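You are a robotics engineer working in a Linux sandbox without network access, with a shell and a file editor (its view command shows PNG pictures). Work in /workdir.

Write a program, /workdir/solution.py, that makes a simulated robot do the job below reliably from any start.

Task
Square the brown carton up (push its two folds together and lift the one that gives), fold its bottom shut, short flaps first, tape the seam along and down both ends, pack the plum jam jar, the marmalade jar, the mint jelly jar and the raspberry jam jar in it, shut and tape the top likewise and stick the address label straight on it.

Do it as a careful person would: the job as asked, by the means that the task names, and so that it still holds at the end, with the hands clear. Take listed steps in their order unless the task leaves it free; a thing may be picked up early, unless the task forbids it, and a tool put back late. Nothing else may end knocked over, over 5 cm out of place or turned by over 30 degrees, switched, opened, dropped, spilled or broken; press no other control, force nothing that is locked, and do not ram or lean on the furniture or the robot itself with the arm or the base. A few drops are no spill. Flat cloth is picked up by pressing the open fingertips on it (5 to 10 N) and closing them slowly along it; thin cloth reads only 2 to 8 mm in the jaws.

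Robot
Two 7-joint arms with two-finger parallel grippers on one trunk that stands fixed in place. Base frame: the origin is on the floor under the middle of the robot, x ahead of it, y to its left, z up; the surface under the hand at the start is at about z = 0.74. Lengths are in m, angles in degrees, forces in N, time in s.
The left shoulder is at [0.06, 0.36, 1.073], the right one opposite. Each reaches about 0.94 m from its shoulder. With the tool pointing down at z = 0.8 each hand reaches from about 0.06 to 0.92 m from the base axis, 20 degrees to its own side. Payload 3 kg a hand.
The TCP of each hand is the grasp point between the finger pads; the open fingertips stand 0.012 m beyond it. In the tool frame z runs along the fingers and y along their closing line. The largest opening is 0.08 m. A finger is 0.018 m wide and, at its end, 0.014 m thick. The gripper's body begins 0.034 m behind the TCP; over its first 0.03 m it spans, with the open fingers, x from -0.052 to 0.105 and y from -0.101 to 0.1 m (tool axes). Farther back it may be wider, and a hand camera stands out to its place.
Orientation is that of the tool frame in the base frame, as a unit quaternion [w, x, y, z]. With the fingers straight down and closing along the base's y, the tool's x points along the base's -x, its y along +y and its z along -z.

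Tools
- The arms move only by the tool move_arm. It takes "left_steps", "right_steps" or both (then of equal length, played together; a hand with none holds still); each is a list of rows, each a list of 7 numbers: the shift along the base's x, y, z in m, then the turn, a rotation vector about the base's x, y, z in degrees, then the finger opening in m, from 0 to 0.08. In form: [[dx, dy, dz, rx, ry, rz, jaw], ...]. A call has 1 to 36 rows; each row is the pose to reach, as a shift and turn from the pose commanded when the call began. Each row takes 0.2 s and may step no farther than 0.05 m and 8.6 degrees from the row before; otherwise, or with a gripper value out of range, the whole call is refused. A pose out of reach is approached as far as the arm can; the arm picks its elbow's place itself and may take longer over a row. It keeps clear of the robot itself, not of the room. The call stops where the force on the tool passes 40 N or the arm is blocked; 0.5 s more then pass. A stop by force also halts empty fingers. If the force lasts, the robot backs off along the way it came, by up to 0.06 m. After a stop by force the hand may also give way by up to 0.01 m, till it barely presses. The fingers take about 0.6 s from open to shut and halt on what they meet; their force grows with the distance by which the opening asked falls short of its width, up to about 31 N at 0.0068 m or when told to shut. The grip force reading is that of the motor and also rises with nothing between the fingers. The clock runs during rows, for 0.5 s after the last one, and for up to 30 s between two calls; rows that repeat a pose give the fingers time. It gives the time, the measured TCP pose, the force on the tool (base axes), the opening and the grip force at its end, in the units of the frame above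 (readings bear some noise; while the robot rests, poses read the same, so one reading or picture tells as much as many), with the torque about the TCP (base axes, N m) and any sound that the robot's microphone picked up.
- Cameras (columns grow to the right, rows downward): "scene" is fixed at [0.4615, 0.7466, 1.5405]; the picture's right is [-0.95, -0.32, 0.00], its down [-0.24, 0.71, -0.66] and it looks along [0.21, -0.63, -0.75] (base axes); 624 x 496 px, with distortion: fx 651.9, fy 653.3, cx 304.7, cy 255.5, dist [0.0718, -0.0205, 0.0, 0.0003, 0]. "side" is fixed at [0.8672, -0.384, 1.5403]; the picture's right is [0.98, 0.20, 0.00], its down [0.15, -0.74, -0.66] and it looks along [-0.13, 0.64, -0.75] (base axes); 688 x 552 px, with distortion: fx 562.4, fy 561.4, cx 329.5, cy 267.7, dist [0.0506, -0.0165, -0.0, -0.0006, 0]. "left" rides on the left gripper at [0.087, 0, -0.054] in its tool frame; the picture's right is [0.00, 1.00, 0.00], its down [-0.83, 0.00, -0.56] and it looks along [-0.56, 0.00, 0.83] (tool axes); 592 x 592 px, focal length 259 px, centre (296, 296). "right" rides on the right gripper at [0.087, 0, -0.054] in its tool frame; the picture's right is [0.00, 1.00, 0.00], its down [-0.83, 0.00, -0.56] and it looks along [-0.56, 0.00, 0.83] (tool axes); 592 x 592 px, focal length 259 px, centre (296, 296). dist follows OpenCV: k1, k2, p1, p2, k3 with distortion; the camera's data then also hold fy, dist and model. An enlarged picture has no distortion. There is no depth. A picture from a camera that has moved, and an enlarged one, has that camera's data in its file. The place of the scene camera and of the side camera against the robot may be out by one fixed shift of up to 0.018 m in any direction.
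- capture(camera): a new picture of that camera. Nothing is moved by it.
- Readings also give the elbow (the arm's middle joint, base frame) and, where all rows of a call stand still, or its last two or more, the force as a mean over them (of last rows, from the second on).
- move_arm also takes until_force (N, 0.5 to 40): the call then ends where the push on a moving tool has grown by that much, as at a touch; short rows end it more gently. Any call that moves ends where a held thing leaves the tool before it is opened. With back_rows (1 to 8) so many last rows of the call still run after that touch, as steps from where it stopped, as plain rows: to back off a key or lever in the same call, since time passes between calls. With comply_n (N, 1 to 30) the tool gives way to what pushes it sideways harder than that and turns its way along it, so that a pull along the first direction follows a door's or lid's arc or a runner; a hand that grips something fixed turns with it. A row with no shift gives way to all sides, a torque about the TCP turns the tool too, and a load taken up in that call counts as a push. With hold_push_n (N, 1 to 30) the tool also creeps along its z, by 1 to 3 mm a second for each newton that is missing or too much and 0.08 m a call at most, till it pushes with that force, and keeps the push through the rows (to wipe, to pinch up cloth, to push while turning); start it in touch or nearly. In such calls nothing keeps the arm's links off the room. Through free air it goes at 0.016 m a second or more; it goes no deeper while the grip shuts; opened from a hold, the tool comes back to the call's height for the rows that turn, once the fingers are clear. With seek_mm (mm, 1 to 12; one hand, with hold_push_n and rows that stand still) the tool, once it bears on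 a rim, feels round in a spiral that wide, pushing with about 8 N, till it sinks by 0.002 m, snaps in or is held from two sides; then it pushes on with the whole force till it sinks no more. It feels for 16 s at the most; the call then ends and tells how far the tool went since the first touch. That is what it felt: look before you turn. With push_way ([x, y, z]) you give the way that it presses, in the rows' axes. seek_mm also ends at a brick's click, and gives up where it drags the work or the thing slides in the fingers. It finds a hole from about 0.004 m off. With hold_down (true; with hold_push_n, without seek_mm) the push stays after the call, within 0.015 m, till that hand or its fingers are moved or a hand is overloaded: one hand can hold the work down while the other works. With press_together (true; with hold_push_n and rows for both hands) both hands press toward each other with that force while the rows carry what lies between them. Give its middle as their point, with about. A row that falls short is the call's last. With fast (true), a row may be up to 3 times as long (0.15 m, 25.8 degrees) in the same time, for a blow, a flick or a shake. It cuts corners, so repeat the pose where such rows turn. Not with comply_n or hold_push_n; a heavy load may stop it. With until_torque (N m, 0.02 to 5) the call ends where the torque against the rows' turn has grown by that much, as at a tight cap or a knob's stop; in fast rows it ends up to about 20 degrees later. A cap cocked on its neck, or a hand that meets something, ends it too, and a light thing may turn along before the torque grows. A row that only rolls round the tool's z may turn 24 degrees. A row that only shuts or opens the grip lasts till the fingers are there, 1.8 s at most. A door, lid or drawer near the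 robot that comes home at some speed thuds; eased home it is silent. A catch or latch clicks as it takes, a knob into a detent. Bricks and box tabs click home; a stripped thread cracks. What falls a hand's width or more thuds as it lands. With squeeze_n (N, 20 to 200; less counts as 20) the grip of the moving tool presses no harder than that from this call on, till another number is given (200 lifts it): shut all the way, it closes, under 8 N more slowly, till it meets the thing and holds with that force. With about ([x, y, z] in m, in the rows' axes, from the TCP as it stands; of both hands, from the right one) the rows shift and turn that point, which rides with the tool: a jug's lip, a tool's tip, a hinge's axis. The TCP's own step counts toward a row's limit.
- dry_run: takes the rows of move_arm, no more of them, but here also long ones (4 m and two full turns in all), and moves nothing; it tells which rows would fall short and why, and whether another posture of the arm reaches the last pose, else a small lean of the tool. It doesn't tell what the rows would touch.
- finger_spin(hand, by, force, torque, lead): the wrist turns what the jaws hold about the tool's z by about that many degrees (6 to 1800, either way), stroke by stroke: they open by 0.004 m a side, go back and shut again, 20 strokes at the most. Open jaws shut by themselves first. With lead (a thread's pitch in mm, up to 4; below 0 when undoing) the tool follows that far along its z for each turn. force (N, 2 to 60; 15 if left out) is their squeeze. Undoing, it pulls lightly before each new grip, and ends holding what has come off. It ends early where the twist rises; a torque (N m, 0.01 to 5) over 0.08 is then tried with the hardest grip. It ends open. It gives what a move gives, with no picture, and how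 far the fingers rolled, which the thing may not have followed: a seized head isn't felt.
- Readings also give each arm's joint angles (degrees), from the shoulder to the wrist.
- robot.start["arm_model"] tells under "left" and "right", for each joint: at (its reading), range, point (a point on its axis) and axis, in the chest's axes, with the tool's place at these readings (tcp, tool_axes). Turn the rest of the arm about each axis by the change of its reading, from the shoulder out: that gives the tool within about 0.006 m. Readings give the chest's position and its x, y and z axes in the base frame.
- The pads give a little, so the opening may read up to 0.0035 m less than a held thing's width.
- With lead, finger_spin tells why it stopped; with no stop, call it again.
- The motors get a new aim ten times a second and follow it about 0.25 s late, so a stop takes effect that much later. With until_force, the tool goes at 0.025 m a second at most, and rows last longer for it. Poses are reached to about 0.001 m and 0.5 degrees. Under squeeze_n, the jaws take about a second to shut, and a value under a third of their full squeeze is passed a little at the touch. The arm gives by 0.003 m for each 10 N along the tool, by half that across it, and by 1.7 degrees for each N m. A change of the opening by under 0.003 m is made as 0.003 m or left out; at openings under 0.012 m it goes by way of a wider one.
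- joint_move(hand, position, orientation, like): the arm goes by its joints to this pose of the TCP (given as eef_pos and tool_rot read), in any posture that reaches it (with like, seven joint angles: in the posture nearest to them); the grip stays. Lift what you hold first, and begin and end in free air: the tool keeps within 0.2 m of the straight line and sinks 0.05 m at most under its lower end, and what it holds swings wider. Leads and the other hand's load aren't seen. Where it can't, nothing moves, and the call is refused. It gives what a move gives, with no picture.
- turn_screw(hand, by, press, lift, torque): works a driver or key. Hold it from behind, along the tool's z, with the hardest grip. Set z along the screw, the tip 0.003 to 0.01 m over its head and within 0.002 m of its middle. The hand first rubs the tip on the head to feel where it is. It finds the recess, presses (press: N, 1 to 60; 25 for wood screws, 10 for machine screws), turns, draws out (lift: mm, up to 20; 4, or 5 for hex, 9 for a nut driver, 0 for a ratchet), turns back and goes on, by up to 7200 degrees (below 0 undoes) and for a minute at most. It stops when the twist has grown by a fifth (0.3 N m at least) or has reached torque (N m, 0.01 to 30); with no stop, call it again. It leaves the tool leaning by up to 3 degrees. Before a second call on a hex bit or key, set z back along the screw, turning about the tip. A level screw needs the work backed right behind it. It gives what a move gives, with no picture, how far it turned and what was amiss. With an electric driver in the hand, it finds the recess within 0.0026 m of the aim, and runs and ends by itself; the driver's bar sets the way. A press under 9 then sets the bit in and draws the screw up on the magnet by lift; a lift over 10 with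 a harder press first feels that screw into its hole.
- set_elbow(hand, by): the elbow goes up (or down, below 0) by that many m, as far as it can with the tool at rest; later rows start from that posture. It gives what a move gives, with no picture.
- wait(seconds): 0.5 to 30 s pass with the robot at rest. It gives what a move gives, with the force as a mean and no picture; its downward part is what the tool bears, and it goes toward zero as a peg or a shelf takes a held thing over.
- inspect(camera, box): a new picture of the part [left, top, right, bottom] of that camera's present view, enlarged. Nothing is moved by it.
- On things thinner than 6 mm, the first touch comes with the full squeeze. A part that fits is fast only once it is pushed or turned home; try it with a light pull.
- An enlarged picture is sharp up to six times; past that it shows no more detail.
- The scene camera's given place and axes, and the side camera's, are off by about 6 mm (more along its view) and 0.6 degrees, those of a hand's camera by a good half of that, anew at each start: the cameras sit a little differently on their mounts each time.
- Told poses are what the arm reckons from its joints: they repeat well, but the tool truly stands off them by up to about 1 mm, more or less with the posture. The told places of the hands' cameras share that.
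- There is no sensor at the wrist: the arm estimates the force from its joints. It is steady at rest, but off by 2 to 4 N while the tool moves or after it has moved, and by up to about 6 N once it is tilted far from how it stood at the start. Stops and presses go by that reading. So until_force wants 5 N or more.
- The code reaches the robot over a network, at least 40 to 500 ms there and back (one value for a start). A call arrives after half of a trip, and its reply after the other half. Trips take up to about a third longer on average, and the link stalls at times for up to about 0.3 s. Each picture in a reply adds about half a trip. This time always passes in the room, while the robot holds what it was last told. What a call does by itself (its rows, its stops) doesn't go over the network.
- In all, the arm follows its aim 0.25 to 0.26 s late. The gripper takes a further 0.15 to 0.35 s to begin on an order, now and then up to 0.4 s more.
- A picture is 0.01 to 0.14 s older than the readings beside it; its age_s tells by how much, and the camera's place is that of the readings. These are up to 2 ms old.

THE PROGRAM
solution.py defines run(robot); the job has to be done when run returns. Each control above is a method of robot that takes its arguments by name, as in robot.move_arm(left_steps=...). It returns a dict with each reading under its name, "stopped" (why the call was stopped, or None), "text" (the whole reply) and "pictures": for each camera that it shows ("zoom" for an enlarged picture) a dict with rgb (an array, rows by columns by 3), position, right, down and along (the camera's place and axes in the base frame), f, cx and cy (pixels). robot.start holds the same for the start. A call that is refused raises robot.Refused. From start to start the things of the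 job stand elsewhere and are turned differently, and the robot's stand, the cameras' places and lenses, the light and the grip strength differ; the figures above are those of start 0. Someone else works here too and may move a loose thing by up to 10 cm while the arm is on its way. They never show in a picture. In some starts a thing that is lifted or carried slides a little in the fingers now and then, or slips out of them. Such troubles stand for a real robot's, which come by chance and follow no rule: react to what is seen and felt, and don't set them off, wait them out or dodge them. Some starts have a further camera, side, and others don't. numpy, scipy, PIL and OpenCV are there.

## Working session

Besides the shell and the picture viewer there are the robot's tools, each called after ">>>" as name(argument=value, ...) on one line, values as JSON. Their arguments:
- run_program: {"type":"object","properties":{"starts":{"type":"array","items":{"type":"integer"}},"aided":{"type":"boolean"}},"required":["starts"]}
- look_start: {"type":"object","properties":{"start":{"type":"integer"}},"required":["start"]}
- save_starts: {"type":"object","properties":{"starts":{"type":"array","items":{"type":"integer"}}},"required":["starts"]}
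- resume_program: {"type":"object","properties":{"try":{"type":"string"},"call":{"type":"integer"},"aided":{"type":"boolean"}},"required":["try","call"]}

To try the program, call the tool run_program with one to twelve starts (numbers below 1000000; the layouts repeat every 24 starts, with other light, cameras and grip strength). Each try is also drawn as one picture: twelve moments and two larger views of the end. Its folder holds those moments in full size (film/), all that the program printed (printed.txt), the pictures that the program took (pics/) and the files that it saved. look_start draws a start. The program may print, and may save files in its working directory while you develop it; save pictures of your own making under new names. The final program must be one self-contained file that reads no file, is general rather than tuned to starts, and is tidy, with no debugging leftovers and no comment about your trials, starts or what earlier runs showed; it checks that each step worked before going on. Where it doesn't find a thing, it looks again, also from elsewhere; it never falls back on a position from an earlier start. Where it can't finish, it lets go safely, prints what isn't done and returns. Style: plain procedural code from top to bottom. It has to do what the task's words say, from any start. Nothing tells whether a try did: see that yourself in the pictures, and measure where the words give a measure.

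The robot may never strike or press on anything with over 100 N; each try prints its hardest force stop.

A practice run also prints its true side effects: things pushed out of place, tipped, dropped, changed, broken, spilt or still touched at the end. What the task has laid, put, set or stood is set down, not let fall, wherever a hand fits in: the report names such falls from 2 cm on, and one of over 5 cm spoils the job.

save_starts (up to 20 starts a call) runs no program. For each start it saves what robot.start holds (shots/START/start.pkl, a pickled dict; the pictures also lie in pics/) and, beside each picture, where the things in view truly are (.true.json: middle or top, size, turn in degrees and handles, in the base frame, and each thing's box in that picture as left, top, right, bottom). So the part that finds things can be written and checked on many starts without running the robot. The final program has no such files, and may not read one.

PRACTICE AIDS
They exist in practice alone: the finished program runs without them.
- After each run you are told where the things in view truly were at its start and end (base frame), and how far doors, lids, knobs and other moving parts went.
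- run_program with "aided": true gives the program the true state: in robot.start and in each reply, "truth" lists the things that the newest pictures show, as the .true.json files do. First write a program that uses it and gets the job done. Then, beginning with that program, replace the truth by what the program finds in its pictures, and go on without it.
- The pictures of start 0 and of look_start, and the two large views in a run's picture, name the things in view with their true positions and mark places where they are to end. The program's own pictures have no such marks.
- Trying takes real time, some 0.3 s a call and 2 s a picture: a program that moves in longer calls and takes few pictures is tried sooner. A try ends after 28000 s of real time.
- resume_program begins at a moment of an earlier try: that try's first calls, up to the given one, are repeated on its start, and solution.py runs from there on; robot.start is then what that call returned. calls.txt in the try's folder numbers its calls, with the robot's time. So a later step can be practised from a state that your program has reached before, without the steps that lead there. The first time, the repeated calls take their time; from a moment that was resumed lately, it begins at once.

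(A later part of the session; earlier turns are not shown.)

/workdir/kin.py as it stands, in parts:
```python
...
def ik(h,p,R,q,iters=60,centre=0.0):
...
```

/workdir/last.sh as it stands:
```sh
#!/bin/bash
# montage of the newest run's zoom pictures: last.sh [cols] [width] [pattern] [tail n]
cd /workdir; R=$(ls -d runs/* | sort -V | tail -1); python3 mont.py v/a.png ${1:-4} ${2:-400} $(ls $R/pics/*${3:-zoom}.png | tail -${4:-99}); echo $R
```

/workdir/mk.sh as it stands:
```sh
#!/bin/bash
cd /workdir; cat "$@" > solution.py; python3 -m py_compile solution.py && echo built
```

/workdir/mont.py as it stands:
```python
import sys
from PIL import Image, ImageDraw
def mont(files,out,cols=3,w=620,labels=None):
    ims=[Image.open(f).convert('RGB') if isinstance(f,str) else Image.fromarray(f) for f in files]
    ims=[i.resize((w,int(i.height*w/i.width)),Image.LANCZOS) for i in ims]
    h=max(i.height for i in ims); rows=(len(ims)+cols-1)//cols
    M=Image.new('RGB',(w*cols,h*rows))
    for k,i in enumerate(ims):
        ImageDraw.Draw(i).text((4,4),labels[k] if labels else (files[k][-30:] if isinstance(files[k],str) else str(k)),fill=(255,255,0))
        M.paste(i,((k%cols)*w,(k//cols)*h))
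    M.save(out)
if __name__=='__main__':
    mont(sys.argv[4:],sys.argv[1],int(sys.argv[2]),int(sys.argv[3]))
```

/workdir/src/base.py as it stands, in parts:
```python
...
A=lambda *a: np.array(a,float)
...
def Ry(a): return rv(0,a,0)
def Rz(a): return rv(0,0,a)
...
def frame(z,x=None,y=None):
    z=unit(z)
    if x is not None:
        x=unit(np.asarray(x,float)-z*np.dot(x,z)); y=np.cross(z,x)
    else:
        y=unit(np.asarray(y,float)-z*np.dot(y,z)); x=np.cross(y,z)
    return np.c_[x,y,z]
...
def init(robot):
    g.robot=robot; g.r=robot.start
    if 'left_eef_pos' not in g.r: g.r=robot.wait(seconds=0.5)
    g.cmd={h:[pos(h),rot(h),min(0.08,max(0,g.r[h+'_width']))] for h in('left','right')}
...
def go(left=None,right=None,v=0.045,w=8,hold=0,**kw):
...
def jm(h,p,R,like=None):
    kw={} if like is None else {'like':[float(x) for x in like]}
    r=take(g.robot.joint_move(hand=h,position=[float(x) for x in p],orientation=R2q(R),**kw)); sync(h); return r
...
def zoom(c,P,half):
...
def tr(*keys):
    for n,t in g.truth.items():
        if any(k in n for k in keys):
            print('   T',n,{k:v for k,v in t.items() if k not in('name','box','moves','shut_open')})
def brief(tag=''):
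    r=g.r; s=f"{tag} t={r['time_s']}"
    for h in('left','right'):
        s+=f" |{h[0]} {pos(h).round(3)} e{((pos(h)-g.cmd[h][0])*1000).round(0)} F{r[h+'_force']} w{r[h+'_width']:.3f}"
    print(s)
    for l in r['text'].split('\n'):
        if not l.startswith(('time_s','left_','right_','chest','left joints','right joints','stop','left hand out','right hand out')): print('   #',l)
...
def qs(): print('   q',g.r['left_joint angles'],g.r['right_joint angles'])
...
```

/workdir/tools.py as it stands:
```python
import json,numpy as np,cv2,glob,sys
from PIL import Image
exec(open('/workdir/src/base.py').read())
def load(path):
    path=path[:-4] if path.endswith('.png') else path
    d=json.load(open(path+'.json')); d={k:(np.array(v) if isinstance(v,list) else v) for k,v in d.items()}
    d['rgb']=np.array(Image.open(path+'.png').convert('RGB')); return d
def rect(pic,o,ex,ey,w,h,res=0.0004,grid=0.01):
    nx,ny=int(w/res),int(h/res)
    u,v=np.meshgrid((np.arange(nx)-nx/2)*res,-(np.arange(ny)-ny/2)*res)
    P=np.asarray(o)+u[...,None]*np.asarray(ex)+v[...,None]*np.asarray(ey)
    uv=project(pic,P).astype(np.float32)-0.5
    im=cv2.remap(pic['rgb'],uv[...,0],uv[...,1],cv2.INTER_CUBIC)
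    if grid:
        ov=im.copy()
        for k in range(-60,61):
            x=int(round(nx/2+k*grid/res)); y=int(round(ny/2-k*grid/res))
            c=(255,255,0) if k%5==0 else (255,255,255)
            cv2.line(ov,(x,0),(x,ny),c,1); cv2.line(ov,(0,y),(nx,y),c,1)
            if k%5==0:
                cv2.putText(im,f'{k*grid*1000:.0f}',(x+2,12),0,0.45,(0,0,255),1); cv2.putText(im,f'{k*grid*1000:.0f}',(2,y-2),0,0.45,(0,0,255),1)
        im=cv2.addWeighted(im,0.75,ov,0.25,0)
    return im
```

View /workdir/v/a.png

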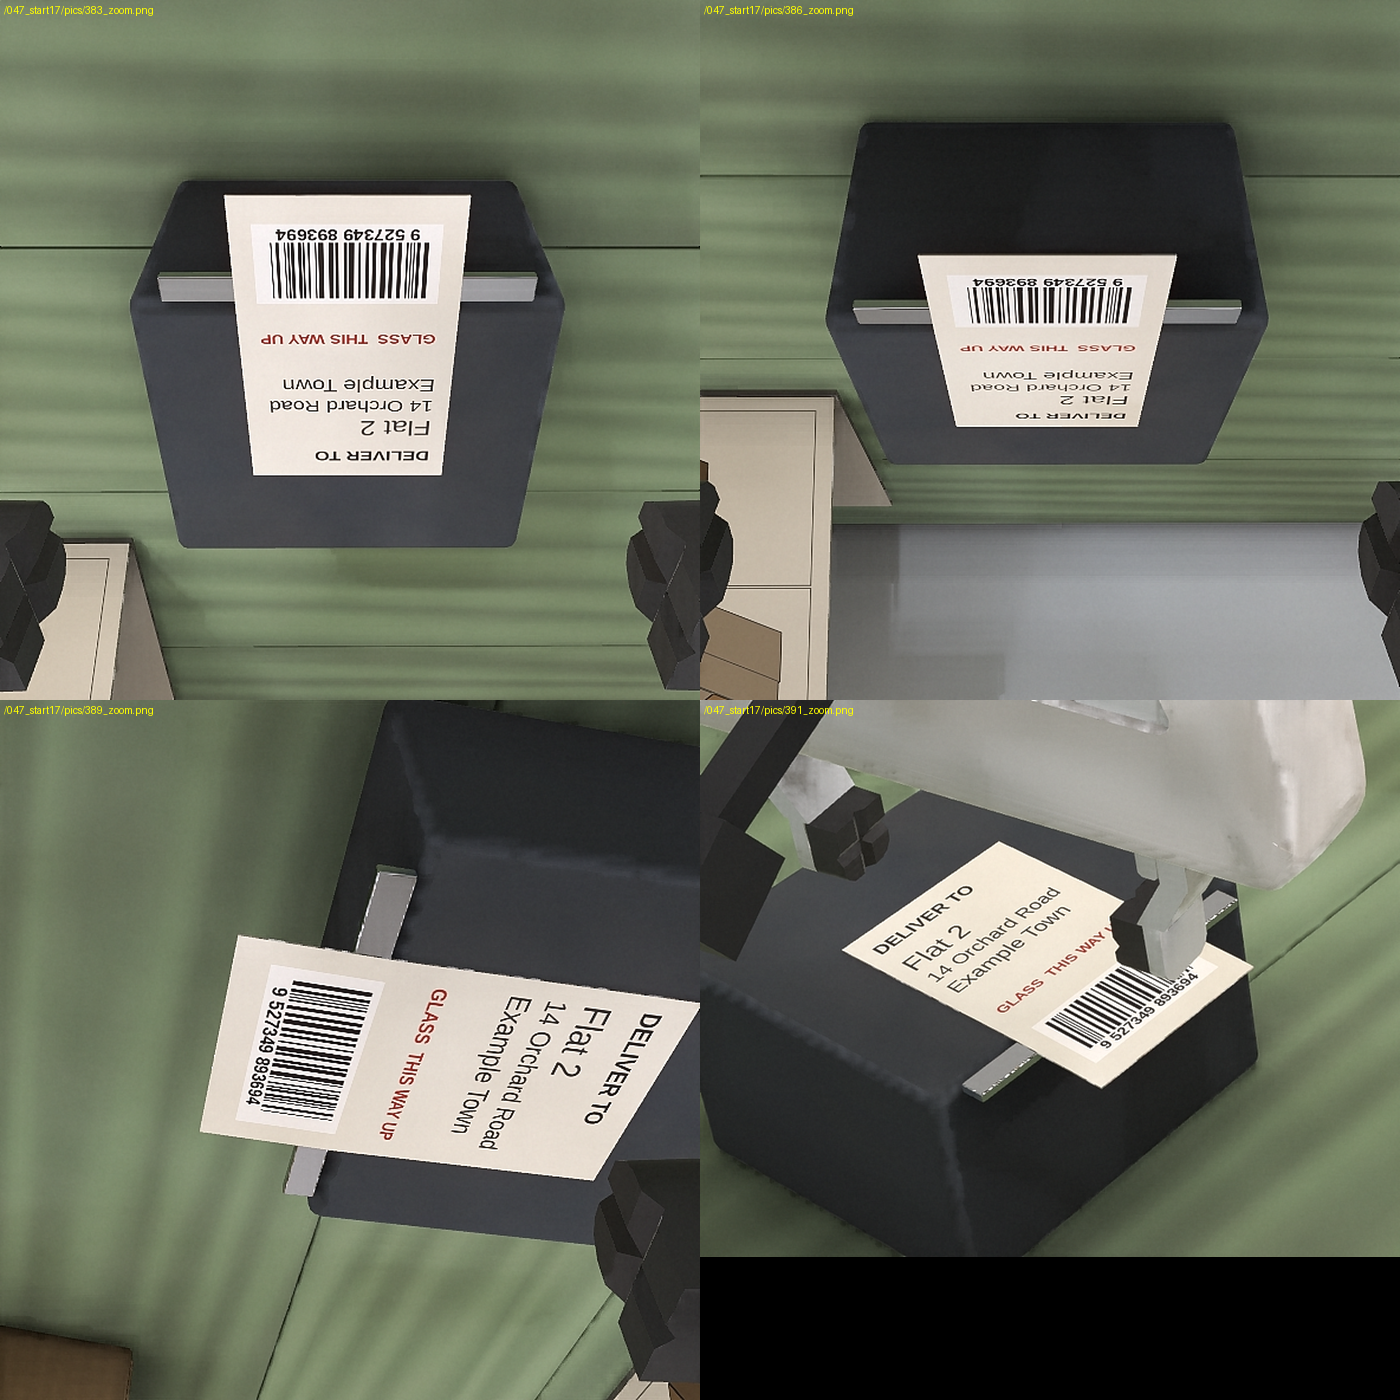

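```bash
cd /workdir; cat > /tmp/k5.py <<'EOF'
import sys; sys.path.insert(0,'/workdir')
from kin import *
import json,glob
L=[]
for s in range(18):
    for f in glob.glob(f'/workdir/shots/{s}/pics/*scene*.true.json'):
        T=json.load(open(f)); T=T if isinstance(T,list) else T.get('things',T)
        for t in T:
            if t['name']=='address label': L.append((s,t.get('centre') or t.get('middle'),t['yaw']))
print(L)
for al in(35,45,55,65):
  for side in(1,-1):
    out=[]
    for s,c,y in L+[(-1,[0.65,0.06,0.85],-100)]:
        Z=Rz(y+90); p=A(*c)+Z@A(-0.043,0,0.003); R=Z@Ry(al)@frame(A(1,0,0),x=A(0,side,0))
        q,e=ik('left',p,R,[0,35,0,100,0,20,-90*side],80,0.3)
        out.append(f"{q[4]:.0f}/{q[5]:.0f}" if e<1e-3 else 'X')
    print(al,side,' '.join(out),q.round(0))
EOF
python3 /tmp/k5.py
```

```text
[(0, [0.828, 0.37, 0.815], -121.0), (1, [0.828, 0.434, 0.815], -122.0), (2, [0.806, 0.346, 0.815], -90.0), (3, [0.822, 0.39, 0.815], -77.0), (4, [0.825, 0.388, 0.815], -116.0), (5, [0.841, 0.377, 0.815], -120.0), (6, [0.83, 0.325, 0.815], -56.0), (7, [0.837, 0.304, 0.815], -85.0), (8, [0.822, 0.361, 0.815], -108.0), (9, [0.832, 0.362, 0.815], -112.0), (10, [0.824, 0.33, 0.815], -58.0), (11, [0.848, 0.343, 0.815], -104.0), (12, [0.865, 0.36, 0.815], -103.0), (13, [0.818, 0.339, 0.815], -73.0), (14, [0.861, 0.316, 0.815], -94.0), (15, [0.865, 0.343, 0.815], -98.0), (16, [0.837, 0.393, 0.815], -93.0), (17, [0.808, 0.37, 0.815], -90.0)]
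35 1 -25/-9 -23/-1 X 10/-33 -25/-15 -24/-8 19/-3 9/-32 -17/-27 -21/-21 21/-6 -12/-28 -12/-26 17/-27 -1/-31 -7/-29 X X X [ 72.  48. -39. 133.  12. -33. -58.]
35 -1 -19/-9 -17/-1 X X -20/-15 -18/-9 70/8 X -13/-27 -16/-21 72/2 -7/-28 -7/-25 35/-30 7/-31 -0/-29 X X X [ 67.  45. -32. 132.  18. -33. 113.]
45 1 -12/-3 -11/4 1/-25 5/-20 -11/-7 -11/-2 7/2 4/-19 -9/-16 -10/-11 8/-1 -6/-16 -5/-13 8/-16 -1/-17 -3/-16 -3/-20 -0/-25 16/-26 [ 62.  38. -29. 132.  16. -26. -71.]
45 -1 -6/-3 -5/3 12/-25 26/-21 -6/-7 -5/-2 64/13 24/-19 -3/-16 -4/-11 63/8 2/-16 3/-13 38/-17 13/-17 7/-16 7/-20 10/-25 31/-28 [ 52.  36. -15. 130.  31. -28.  90.]
55 1 -3/6 -3/11 -0/-10 1/-6 -3/3 -3/7 0/10 -1/-5 -2/-3 -2/0 0/8 -0/-2 0/0 0/-3 -1/-3 -0/-2 0/-5 -0/-10 2/-12 [ 60.  33. -29. 131.   2. -12. -64.]
55 -1 2/6 2/11 17/-10 27/-5 3/3 2/7 56/20 25/-4 5/-3 4/0 54/16 8/-2 8/0 35/-2 15/-2 12/-1 13/-5 16/-10 32/-12 [ 57.  33. -21. 129.  32. -12.  89.]
65 1 -1/17 -1/21 -1/6 -0/9 -0/15 -1/19 -1/20 -2/10 0/11 -0/13 -1/18 0/12 0/15 -2/10 -1/13 0/14 1/10 0/6 -11/3 [ 46.  28. -18. 127. -11.   3. -58.]
65 -1 3/17 3/21 16/6 22/10 4/15 3/19 47/29 19/11 7/11 5/13 45/25 8/13 8/15 28/12 13/13 10/14 13/10 15/6 24/3 [ 58.  31. -26. 126.  24.   3.  95.]
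```

```bash
cd /workdir; tail -2 runs/047_start17/calls.txt; cat > src/e1.py <<'EOF'
def run(robot):
    init(robot)
    L=A(0.808,0.37,0.815); Z=Rz(0)
    def P(x,z,al=50,j=None):
        R=Z@Ry(al)@frame(A(1,0,0),x=A(0,1,0)); return L+Z@A(x,0,z)-R@A(0,0,0.012),R,j
    p=P(-0.08,0.1); jm('left',p[0],p[1],[0,35,0,110,0,-10,-90]); qs()
    go(left=[P(-0.06,0.03,j=0.045),P(-0.035,0.001)],v=0.02,hold=1); brief('at'); qs(); zoom('left',L-A(0.03,0,0),0.06); zoom('scene',L,0.1)
    go(left=P(-0.035,0.001,j=0.02),hold=2); zoom('left',L-A(0.03,0,0),0.06)
    go(left=P(-0.035,0.001,j=0.0),hold=3); brief('shut'); zoom('left',L-A(0.03,0,0),0.06); zoom('scene',L,0.1); tr('address')
    go(left=P(-0.04,0.02),v=0.005,hold=1); brief('up'); zoom('left',L-A(0.0,0,0),0.08); tr('address')
    go(left=P(-0.06,0.06),v=0.005,hold=1); brief('up'); zoom('left',L-A(0.0,0,-0.02),0.08); tr('address')
    go(left=P(-0.1,0.14),v=0.01,hold=1); brief('up'); zoom('left',L-A(0.07,0,-0.1),0.08); zoom('scene',L-A(0.07,0,-0.1),0.12); tr('address')
EOF
./mk.sh src/base.py src/e1.py
```

```text
323 599.2 s inspect
324 600.4 s move_arm
built
```

>>> resume_program(try="runs/047_start17", call=324, aided=true)

```text
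start 17: the program ran to its end; ended at 618 s after 23 calls; force stops 0; side effects: jp label is still touched; picture: runs/048_start17/film.png
truly, at the start (base frame, m): brown carton middle [0.74, 0.12, 0.742], turned -90.0 degrees; plum jam jar middle [0.615, 0.32, 0.773], turned -100.0 degrees; brown carton inside top [0.698, 0.12, 0.813], turned -90.0 degrees; marmalade jar middle [0.615, 0.405, 0.773], turned -88.0 degrees; mint jelly jar middle [0.7, 0.32, 0.773], turned -76.0 degrees; raspberry jam jar middle [0.7, 0.405, 0.773], turned -64.0 degrees; address label middle [0.808, 0.37, 0.815], turned -90.0 degrees; brown carton back bottom flap middle [0.656, -0.02, 0.751], turned to 0.0 degrees (shut 90.0, open 0.0); brown carton right bottom flap middle [0.66, -0.05, 0.744], turned to -0.0 degrees (shut 90.0, open 0.0); brown carton back wall middle [0.74, -0.02, 0.751], turned to 178.0 degrees (shut 90.0, open 0.0); brown carton front bottom flap middle [0.656, 0.12, 0.742], turned to 0.0 degrees (shut 90.0, open 0.0); brown carton back top flap middle [0.824, -0.02, 0.751], turned to 0.0 degrees (shut 90.0, open 0.0); brown carton left bottom flap middle [0.66, 0.15, 0.748], turned to 0.0 degrees (shut 90.0, open 0.0); brown carton left wall middle [0.74, 0.15, 0.748], turned to 2.0 degrees (shut 90.0, open 0.0); brown carton front top flap middle [0.824, 0.12, 0.742], turned to 0.0 degrees (shut 90.0, open 0.0); brown carton left top flap middle [0.82, 0.15, 0.748], turned to 0.0 degrees (shut 90.0, open 0.0)
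truly, at the end (base frame, m): brown carton middle [0.653, 0.111, 0.79], turned -10.0 degrees; address label middle [0.73, 0.37, 0.922], turned -90.0 degrees; red tape gun middle [0.739, -0.287, 0.769], turned 10.0 degrees; label feeder middle [0.841, 0.37, 0.777], turned -90.0 degrees; brown carton front top flap middle [0.647, 0.076, 0.838], turned to 90.3 degrees (shut 90.0, open 0.0); brown carton back wall middle [0.634, -0.032, 0.79], turned to 92.4 degrees (shut 90.0, open 0.0); drying rod middle [0.8, -0.557, 0.756], turned -90.0 degrees; brown carton back top flap middle [0.64, 0.003, 0.838], turned to 90.3 degrees (shut 90.0, open 0.0); brown carton left top flap middle [0.579, 0.052, 0.834], turned to 90.0 degrees (shut 90.0, open 0.0); brown carton right top flap middle [0.709, 0.027, 0.834], turned to 90.0 degrees (shut 90.0, open 0.0); drying rod middle [0.8, -0.599, 0.756], turned -90.0 degrees; brown carton front bottom flap middle [0.647, 0.076, 0.742], turned to 90.0 degrees (shut 90.0, open 0.0); brown carton right wall middle [0.744, 0.022, 0.79], turned to 87.6 degrees (shut 90.0, open 0.0); brown carton left wall middle [0.543, 0.057, 0.79], turned to 87.6 degrees (shut 90.0, open 0.0); rod rest middle [0.8, -0.62, 0.746], turned -90.0 degrees; drying rod middle [0.8, -0.641, 0.756], turned -90.0 degrees
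truly, parts that move: brown carton back bottom flap turns from 90 (shut) to 0 (open) degrees: 0 at the start, 0 to 0 on the way, 0 at the end; brown carton right bottom flap turns from 90 (shut) to 0 (open) degrees: -0 at the start, -0 to -0 on the way, -0 at the end; brown carton back wall turns from 90 (shut) to 0 (open) degrees: 178 at the start, 92.4 to 178 on the way, 92.4 at the end; brown carton front bottom flap turns from 90 (shut) to 0 (open) degrees: 0 at the start, 0 to 90 on the way, 90 at the end; brown carton back top flap turns from 90 (shut) to 0 (open) degrees: 0 at the start, 0 to 90.3 on the way, 90.3 at the end; brown carton left bottom flap turns from 90 (shut) to 0 (open) degrees: 0 at the start, 0 to 89.7 on the way, 89.7 at the end; brown carton left wall turns from 90 (shut) to 0 (open) degrees: 2 at the start, 2 to 87.6 on the way, 87.6 at the end; brown carton front top flap turns from 90 (shut) to 0 (open) degrees: 0 at the start, 0 to 90.3 on the way, 90.3 at the end
   q [-1.3, 24.5, -1.1, 127.4, -8.3, -12.2, -83.3] [8.7, 21.4, -4.8, 105.0, 2.3, 53.8, -7.2]
at t=605.6 |l [0.766 0.37  0.824] e[ 0.  0. -1.] F[-1.7, 0.6, 0.0] w0.045 |r [ 0.696 -0.312  0.97 ] e[-0. -0.  0.] F[-0.8, -0.3, -2.2] w0.060
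   q [-1.0, 43.4, -1.7, 113.0, -8.8, -16.5, -82.7] [8.7, 21.4, -4.8, 105.0, 2.3, 53.8, -7.2]
shut t=609.6 |l [0.768 0.371 0.839] e[ 3.  1. 14.] F[-1.5, 0.5, 19.4] w0.000 |r [ 0.696 -0.312  0.97 ] e[-1.  0.  1.] F[-0.6, -0.8, 0.2] w0.060
   T address label {'centre': [0.802, 0.37, 0.84], 'size': [0.06, 0.1, 0.0], 'yaw': -90.0, 'tilt': 49, 'foot_top_z': [0.815, 0.865]}
up t=611.5 |l [0.761 0.37  0.844] e[ 1. -0.  0.] F[-1.1, -0.2, -0.4] w0.000 |r [ 0.696 -0.312  0.969] e[-0.  0.  0.] F[-0.3, -1.3, 1.7] w0.060
   T address label {'centre': [0.806, 0.369, 0.829], 'size': [0.06, 0.1, 0.0], 'yaw': -90.0, 'tilt': 5, 'foot_top_z': [0.815, 0.844]}
up t=614.4 |l [0.741 0.37  0.884] e[ 1. -0. -0.] F[-2.0, 0.8, 0.2] w0.000 |r [ 0.696 -0.312  0.969] e[-0.  0.  0.] F[-0.8, -0.1, 0.9] w0.060
   T address label {'centre': [0.778, 0.369, 0.849], 'size': [0.06, 0.1, 0.0], 'yaw': -90.0, 'tilt': 43, 'foot_top_z': [0.815, 0.883]}
up t=617.3 |l [0.701 0.371 0.964] e[ 1.  1. -0.] F[-0.1, 0.6, 0.8] w0.000 |r [ 0.696 -0.312  0.969] e[-0.  0.  0.] F[-0.1, -1.6, 1.4] w0.060
   T address label {'centre': [0.73, 0.37, 0.922], 'size': [0.06, 0.1, 0.0], 'yaw': -90.0, 'tilt': 57, 'foot_top_z': [0.881, 0.963]}
```

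```bash
cd /workdir; ./last.sh 3 480
```

```text
runs/048_start17
```

View /workdir/v/a.png

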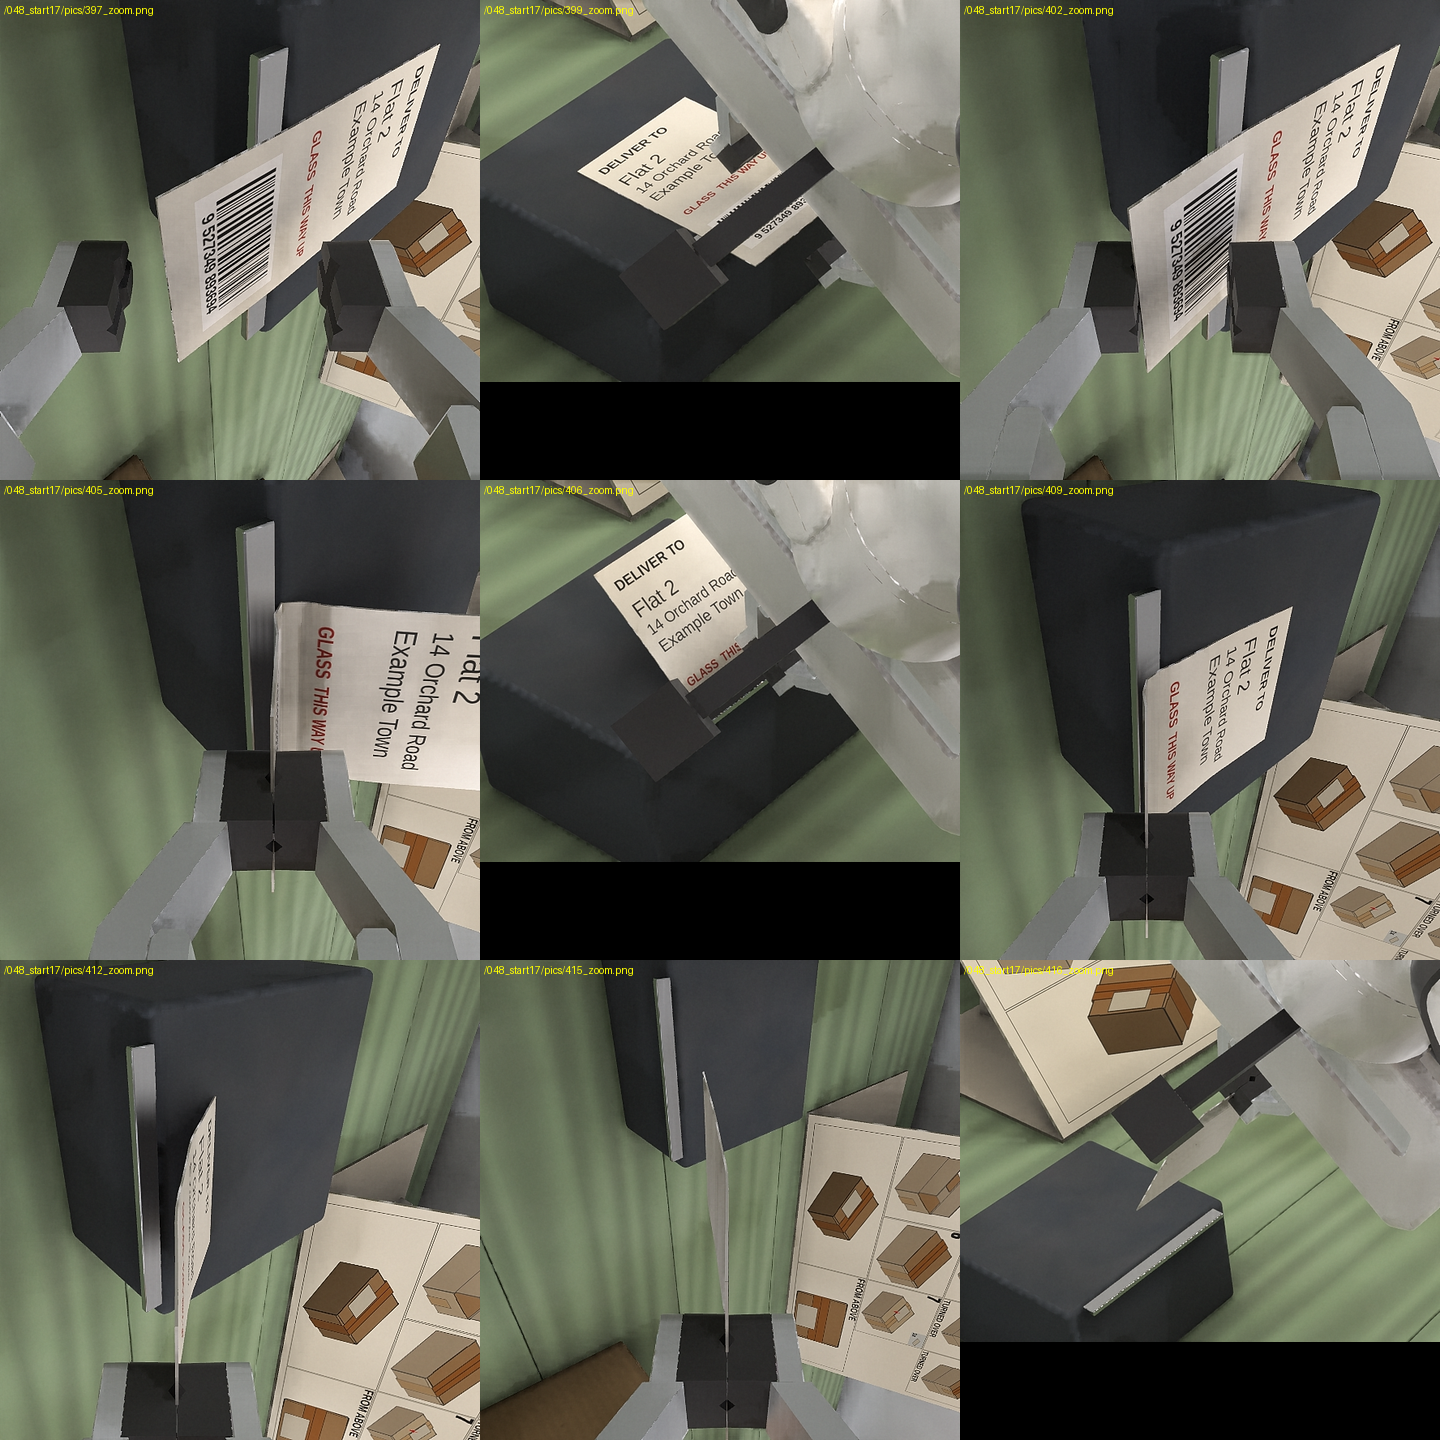

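```bash
cd /workdir
cat > src/e1.py <<'EOF'
def run(robot):
    init(robot)
    L=A(0.808,0.37,0.815); Z=Rz(0)
    def P(x,z,al=50,j=None):
        R=Z@Ry(al)@frame(A(1,0,0),x=A(0,1,0)); return L+Z@A(x,0,z)-R@A(0,0,0.012),R,j
    p=P(-0.08,0.1); jm('left',p[0],p[1],[0,35,0,110,0,-10,-90])
    go(left=[P(-0.06,0.03,j=0.04),P(-0.035,0.001)],v=0.02,hold=1)
    go(left=P(-0.035,0.001,j=0.03),hold=1); go(left=P(-0.030,0.013,j=0.018),v=0.005,hold=1); zoom('left',L-A(0.03,0,0),0.06)
    go(left=P(-0.029,0.015,j=0.0),hold=3); brief('shut'); zoom('left',L-A(0.03,0,0),0.06); tr('address')
    go(left=[P(-0.04,0.04),P(-0.08,0.17)],v=0.015); tr('address')
    Q=Rz(-10); o=A(0.643,0.040,0.839); L=o+Q@A(0,0.034,0); Z=Q
    def lay(a): return P(0.05-0.0667*np.cos(np.radians(a))-0.018*np.cos(np.radians(50)),0.0667*np.sin(np.radians(a))+0.018*np.sin(np.radians(50)))
    p=lay(58); go(left=[(p[0]+A(0,0,0.06),p[1])]); qs(); zoom('left',L+A(0.02,0,0.05),0.09); tr('address')
    go(left=lay(58),v=0.01,hold=1); zoom('left',L+A(0.02,0,0.02),0.08); tr('address')
    go(left=[lay(a) for a in range(54,25,-4)],hold=1); brief(); zoom('left',L+A(0.0,0,0.02),0.08); tr('address')
    go(left=[lay(a) for a in range(22,-3,-4)],hold=1); brief(); qs(); zoom('left',L+A(0.0,0,0.0),0.08); zoom('side',L,0.1); tr('address')
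    go(left=(None,None,0.02),hold=3); brief(); zoom('left',L+A(0.0,0,0.0),0.08); tr('address')
    go(left=P(-0.05,0.018),v=0.005,hold=1); brief(); zoom('left',L+A(0.0,0,0.0),0.08); tr('address')
    go(left=P(-0.09,0.03),v=0.005,hold=1); brief(); zoom('left',L+A(0.0,0,0.0),0.08); zoom('side',L,0.1); tr('address')
EOF
./mk.sh src/base.py src/e1.py
```

```text
built
```

>>> resume_program(try="runs/047_start17", call=324, aided=true)

```text
start 17: the program ran to its end; ended at 631 s after 34 calls; force stops 0; side effects: none; picture: runs/049_start17/film.png
truly, at the start (base frame, m): brown carton middle [0.74, 0.12, 0.742], turned -90.0 degrees; plum jam jar middle [0.615, 0.32, 0.773], turned -100.0 degrees; brown carton inside top [0.698, 0.12, 0.813], turned -90.0 degrees; marmalade jar middle [0.615, 0.405, 0.773], turned -88.0 degrees; mint jelly jar middle [0.7, 0.32, 0.773], turned -76.0 degrees; raspberry jam jar middle [0.7, 0.405, 0.773], turned -64.0 degrees; address label middle [0.808, 0.37, 0.815], turned -90.0 degrees; brown carton back bottom flap middle [0.656, -0.02, 0.751], turned to 0.0 degrees (shut 90.0, open 0.0); brown carton right bottom flap middle [0.66, -0.05, 0.744], turned to -0.0 degrees (shut 90.0, open 0.0); brown carton back wall middle [0.74, -0.02, 0.751], turned to 178.0 degrees (shut 90.0, open 0.0); brown carton front bottom flap middle [0.656, 0.12, 0.742], turned to 0.0 degrees (shut 90.0, open 0.0); brown carton back top flap middle [0.824, -0.02, 0.751], turned to 0.0 degrees (shut 90.0, open 0.0); brown carton left bottom flap middle [0.66, 0.15, 0.748], turned to 0.0 degrees (shut 90.0, open 0.0); brown carton left wall middle [0.74, 0.15, 0.748], turned to 2.0 degrees (shut 90.0, open 0.0); brown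 carton front top flap middle [0.824, 0.12, 0.742], turned to 0.0 degrees (shut 90.0, open 0.0); brown carton left top flap middle [0.82, 0.15, 0.748], turned to 0.0 degrees (shut 90.0, open 0.0)
truly, at the end (base frame, m): brown carton middle [0.639, 0.115, 0.79], turned -8.0 degrees; address label middle [0.637, 0.077, 0.84], turned -98.0 degrees; brown carton left top flap middle [0.567, 0.053, 0.834], turned to 90.0 degrees (shut 90.0, open 0.0); brown carton front top flap middle [0.634, 0.079, 0.838], turned to 90.3 degrees (shut 90.0, open 0.0); brown carton left wall middle [0.531, 0.057, 0.79], turned to 87.6 degrees (shut 90.0, open 0.0); brown carton back top flap middle [0.63, 0.007, 0.838], turned to 90.3 degrees (shut 90.0, open 0.0); brown carton front bottom flap middle [0.634, 0.079, 0.742], turned to 90.0 degrees (shut 90.0, open 0.0); brown carton right top flap middle [0.698, 0.033, 0.834], turned to 90.0 degrees (shut 90.0, open 0.0); brown carton back wall middle [0.625, -0.028, 0.79], turned to 92.4 degrees (shut 90.0, open 0.0); brown carton back bottom flap middle [0.63, 0.007, 0.742], turned to 90.0 degrees (shut 90.0, open 0.0); brown carton right wall middle [0.733, 0.029, 0.79], turned to 87.6 degrees (shut 90.0, open 0.0); red tape gun middle [0.739, -0.287, 0.769], turned 10.0 degrees; drying rod middle [0.8, -0.557, 0.756], turned -90.0 degrees; drying rod middle [0.8, -0.599, 0.756], turned -90.0 degrees; rod rest middle [0.8, -0.62, 0.746], turned -90.0 degrees; drying rod middle [0.8, -0.641, 0.756], turned -90.0 degrees
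truly, parts that move: brown carton back bottom flap turns from 90 (shut) to 0 (open) degrees: 0 at the start, 0 to 90 on the way, 90 at the end; brown carton right bottom flap turns from 90 (shut) to 0 (open) degrees: -0 at the start, -0 to -0 on the way, -0 at the end; brown carton back wall turns from 90 (shut) to 0 (open) degrees: 178 at the start, 92.4 to 178 on the way, 92.4 at the end; brown carton front bottom flap turns from 90 (shut) to 0 (open) degrees: 0 at the start, 0 to 90 on the way, 90 at the end; brown carton back top flap turns from 90 (shut) to 0 (open) degrees: 0 at the start, 0 to 90.3 on the way, 90.3 at the end; brown carton left bottom flap turns from 90 (shut) to 0 (open) degrees: 0 at the start, 0 to 0 on the way, 0 at the end; brown carton left wall turns from 90 (shut) to 0 (open) degrees: 2 at the start, 2 to 87.6 on the way, 87.6 at the end; brown carton front top flap turns from 90 (shut) to 0 (open) degrees: 0 at the start, 0 to 90.3 on the way, 90.3 at the end
shut t=609.8 |l [0.772 0.37  0.839] e[ 1.  0. -0.] F[-0.9, 0.8, 0.3] w0.000 |r [ 0.696 -0.312  0.969] e[-0. -0.  0.] F[-0.6, -0.1, -2.1] w0.060
   T address label {'centre': [0.813, 0.37, 0.828], 'size': [0.06, 0.1, 0.0], 'yaw': -90.0, 'tilt': 1, 'foot_top_z': [0.815, 0.841]}
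   T address label {'centre': [0.813, 0.37, 0.828], 'size': [0.06, 0.1, 0.0], 'yaw': -90.0, 'tilt': 1, 'foot_top_z': [0.815, 0.841]}
   q [63.3, 20.1, -40.3, 128.1, -21.4, -2.3, -49.3] [8.7, 21.4, -4.8, 105.0, 2.3, 53.8, -7.2]
   T address label {'centre': [0.671, 0.069, 0.939], 'size': [0.06, 0.1, 0.0], 'yaw': -100.0, 'tilt': 57, 'foot_top_z': [0.898, 0.98]}
   T address label {'centre': [0.672, 0.069, 0.88], 'size': [0.06, 0.1, 0.0], 'yaw': -100.0, 'tilt': 55, 'foot_top_z': [0.839, 0.92]}
 t=620.2 |l [0.621 0.08  0.891] e[ 1.  1. -1.] F[-0.9, 1.1, 1.2] w0.000 |r [ 0.696 -0.312  0.969] e[-0.  0.  0.] F[-0.9, 0.8, -0.1] w0.060
   T address label {'centre': [0.659, 0.072, 0.866], 'size': [0.06, 0.1, 0.0], 'yaw': -100.0, 'tilt': 31, 'foot_top_z': [0.839, 0.893]}
 t=622.7 |l [0.614 0.08  0.863] e[0. 1. 3.] F[-2.4, 2.3, 8.6] w0.000 |r [ 0.696 -0.312  0.97 ] e[-0.  0.  0.] F[-1.1, 0.9, -0.3] w0.060
   q [66.3, 36.5, -41.4, 132.1, -16.1, -19.3, -44.4] [8.7, 21.4, -4.8, 104.9, 2.3, 53.8, -7.1]
   T address label {'centre': [0.655, 0.072, 0.852], 'size': [0.06, 0.1, 0.0], 'yaw': -100.0, 'tilt': 1, 'foot_top_z': [0.839, 0.865]}
 t=625.4 |l [0.614 0.08  0.865] e[1. 0. 5.] F[2.9, 1.0, 3.2] w0.020 |r [ 0.696 -0.312  0.969] e[-0.  0.  0.] F[-0.2, 0.3, 0.7] w0.060
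   T address label {'centre': [0.651, 0.073, 0.85], 'size': [0.06, 0.1, 0.0], 'yaw': -100.0, 'tilt': 3, 'foot_top_z': [0.839, 0.861]}
 t=627.5 |l [0.593 0.084 0.866] e[ 1.  0. -0.] F[-0.2, 0.8, -0.2] w0.020 |r [ 0.696 -0.312  0.969] e[-0.  0.  0.] F[-1.1, 1.3, 0.8] w0.060
   T address label {'centre': [0.637, 0.077, 0.848], 'size': [0.06, 0.1, 0.0], 'yaw': -98.0, 'tilt': 9, 'foot_top_z': [0.839, 0.856]}
 t=630.3 |l [0.554 0.091 0.878] e[ 1.  0. -1.] F[-0.7, 0.5, 0.6] w0.020 |r [ 0.696 -0.312  0.969] e[-0.  0.  0.] F[-1.0, 2.7, 0.8] w0.060
   T address label {'centre': [0.637, 0.077, 0.84], 'size': [0.06, 0.1, 0.0], 'yaw': -98.0, 'tilt': 0, 'foot_top_z': [0.839, 0.84]}
```

```bash
cd /workdir; ./last.sh 4 400
```

```text
runs/049_start17
```

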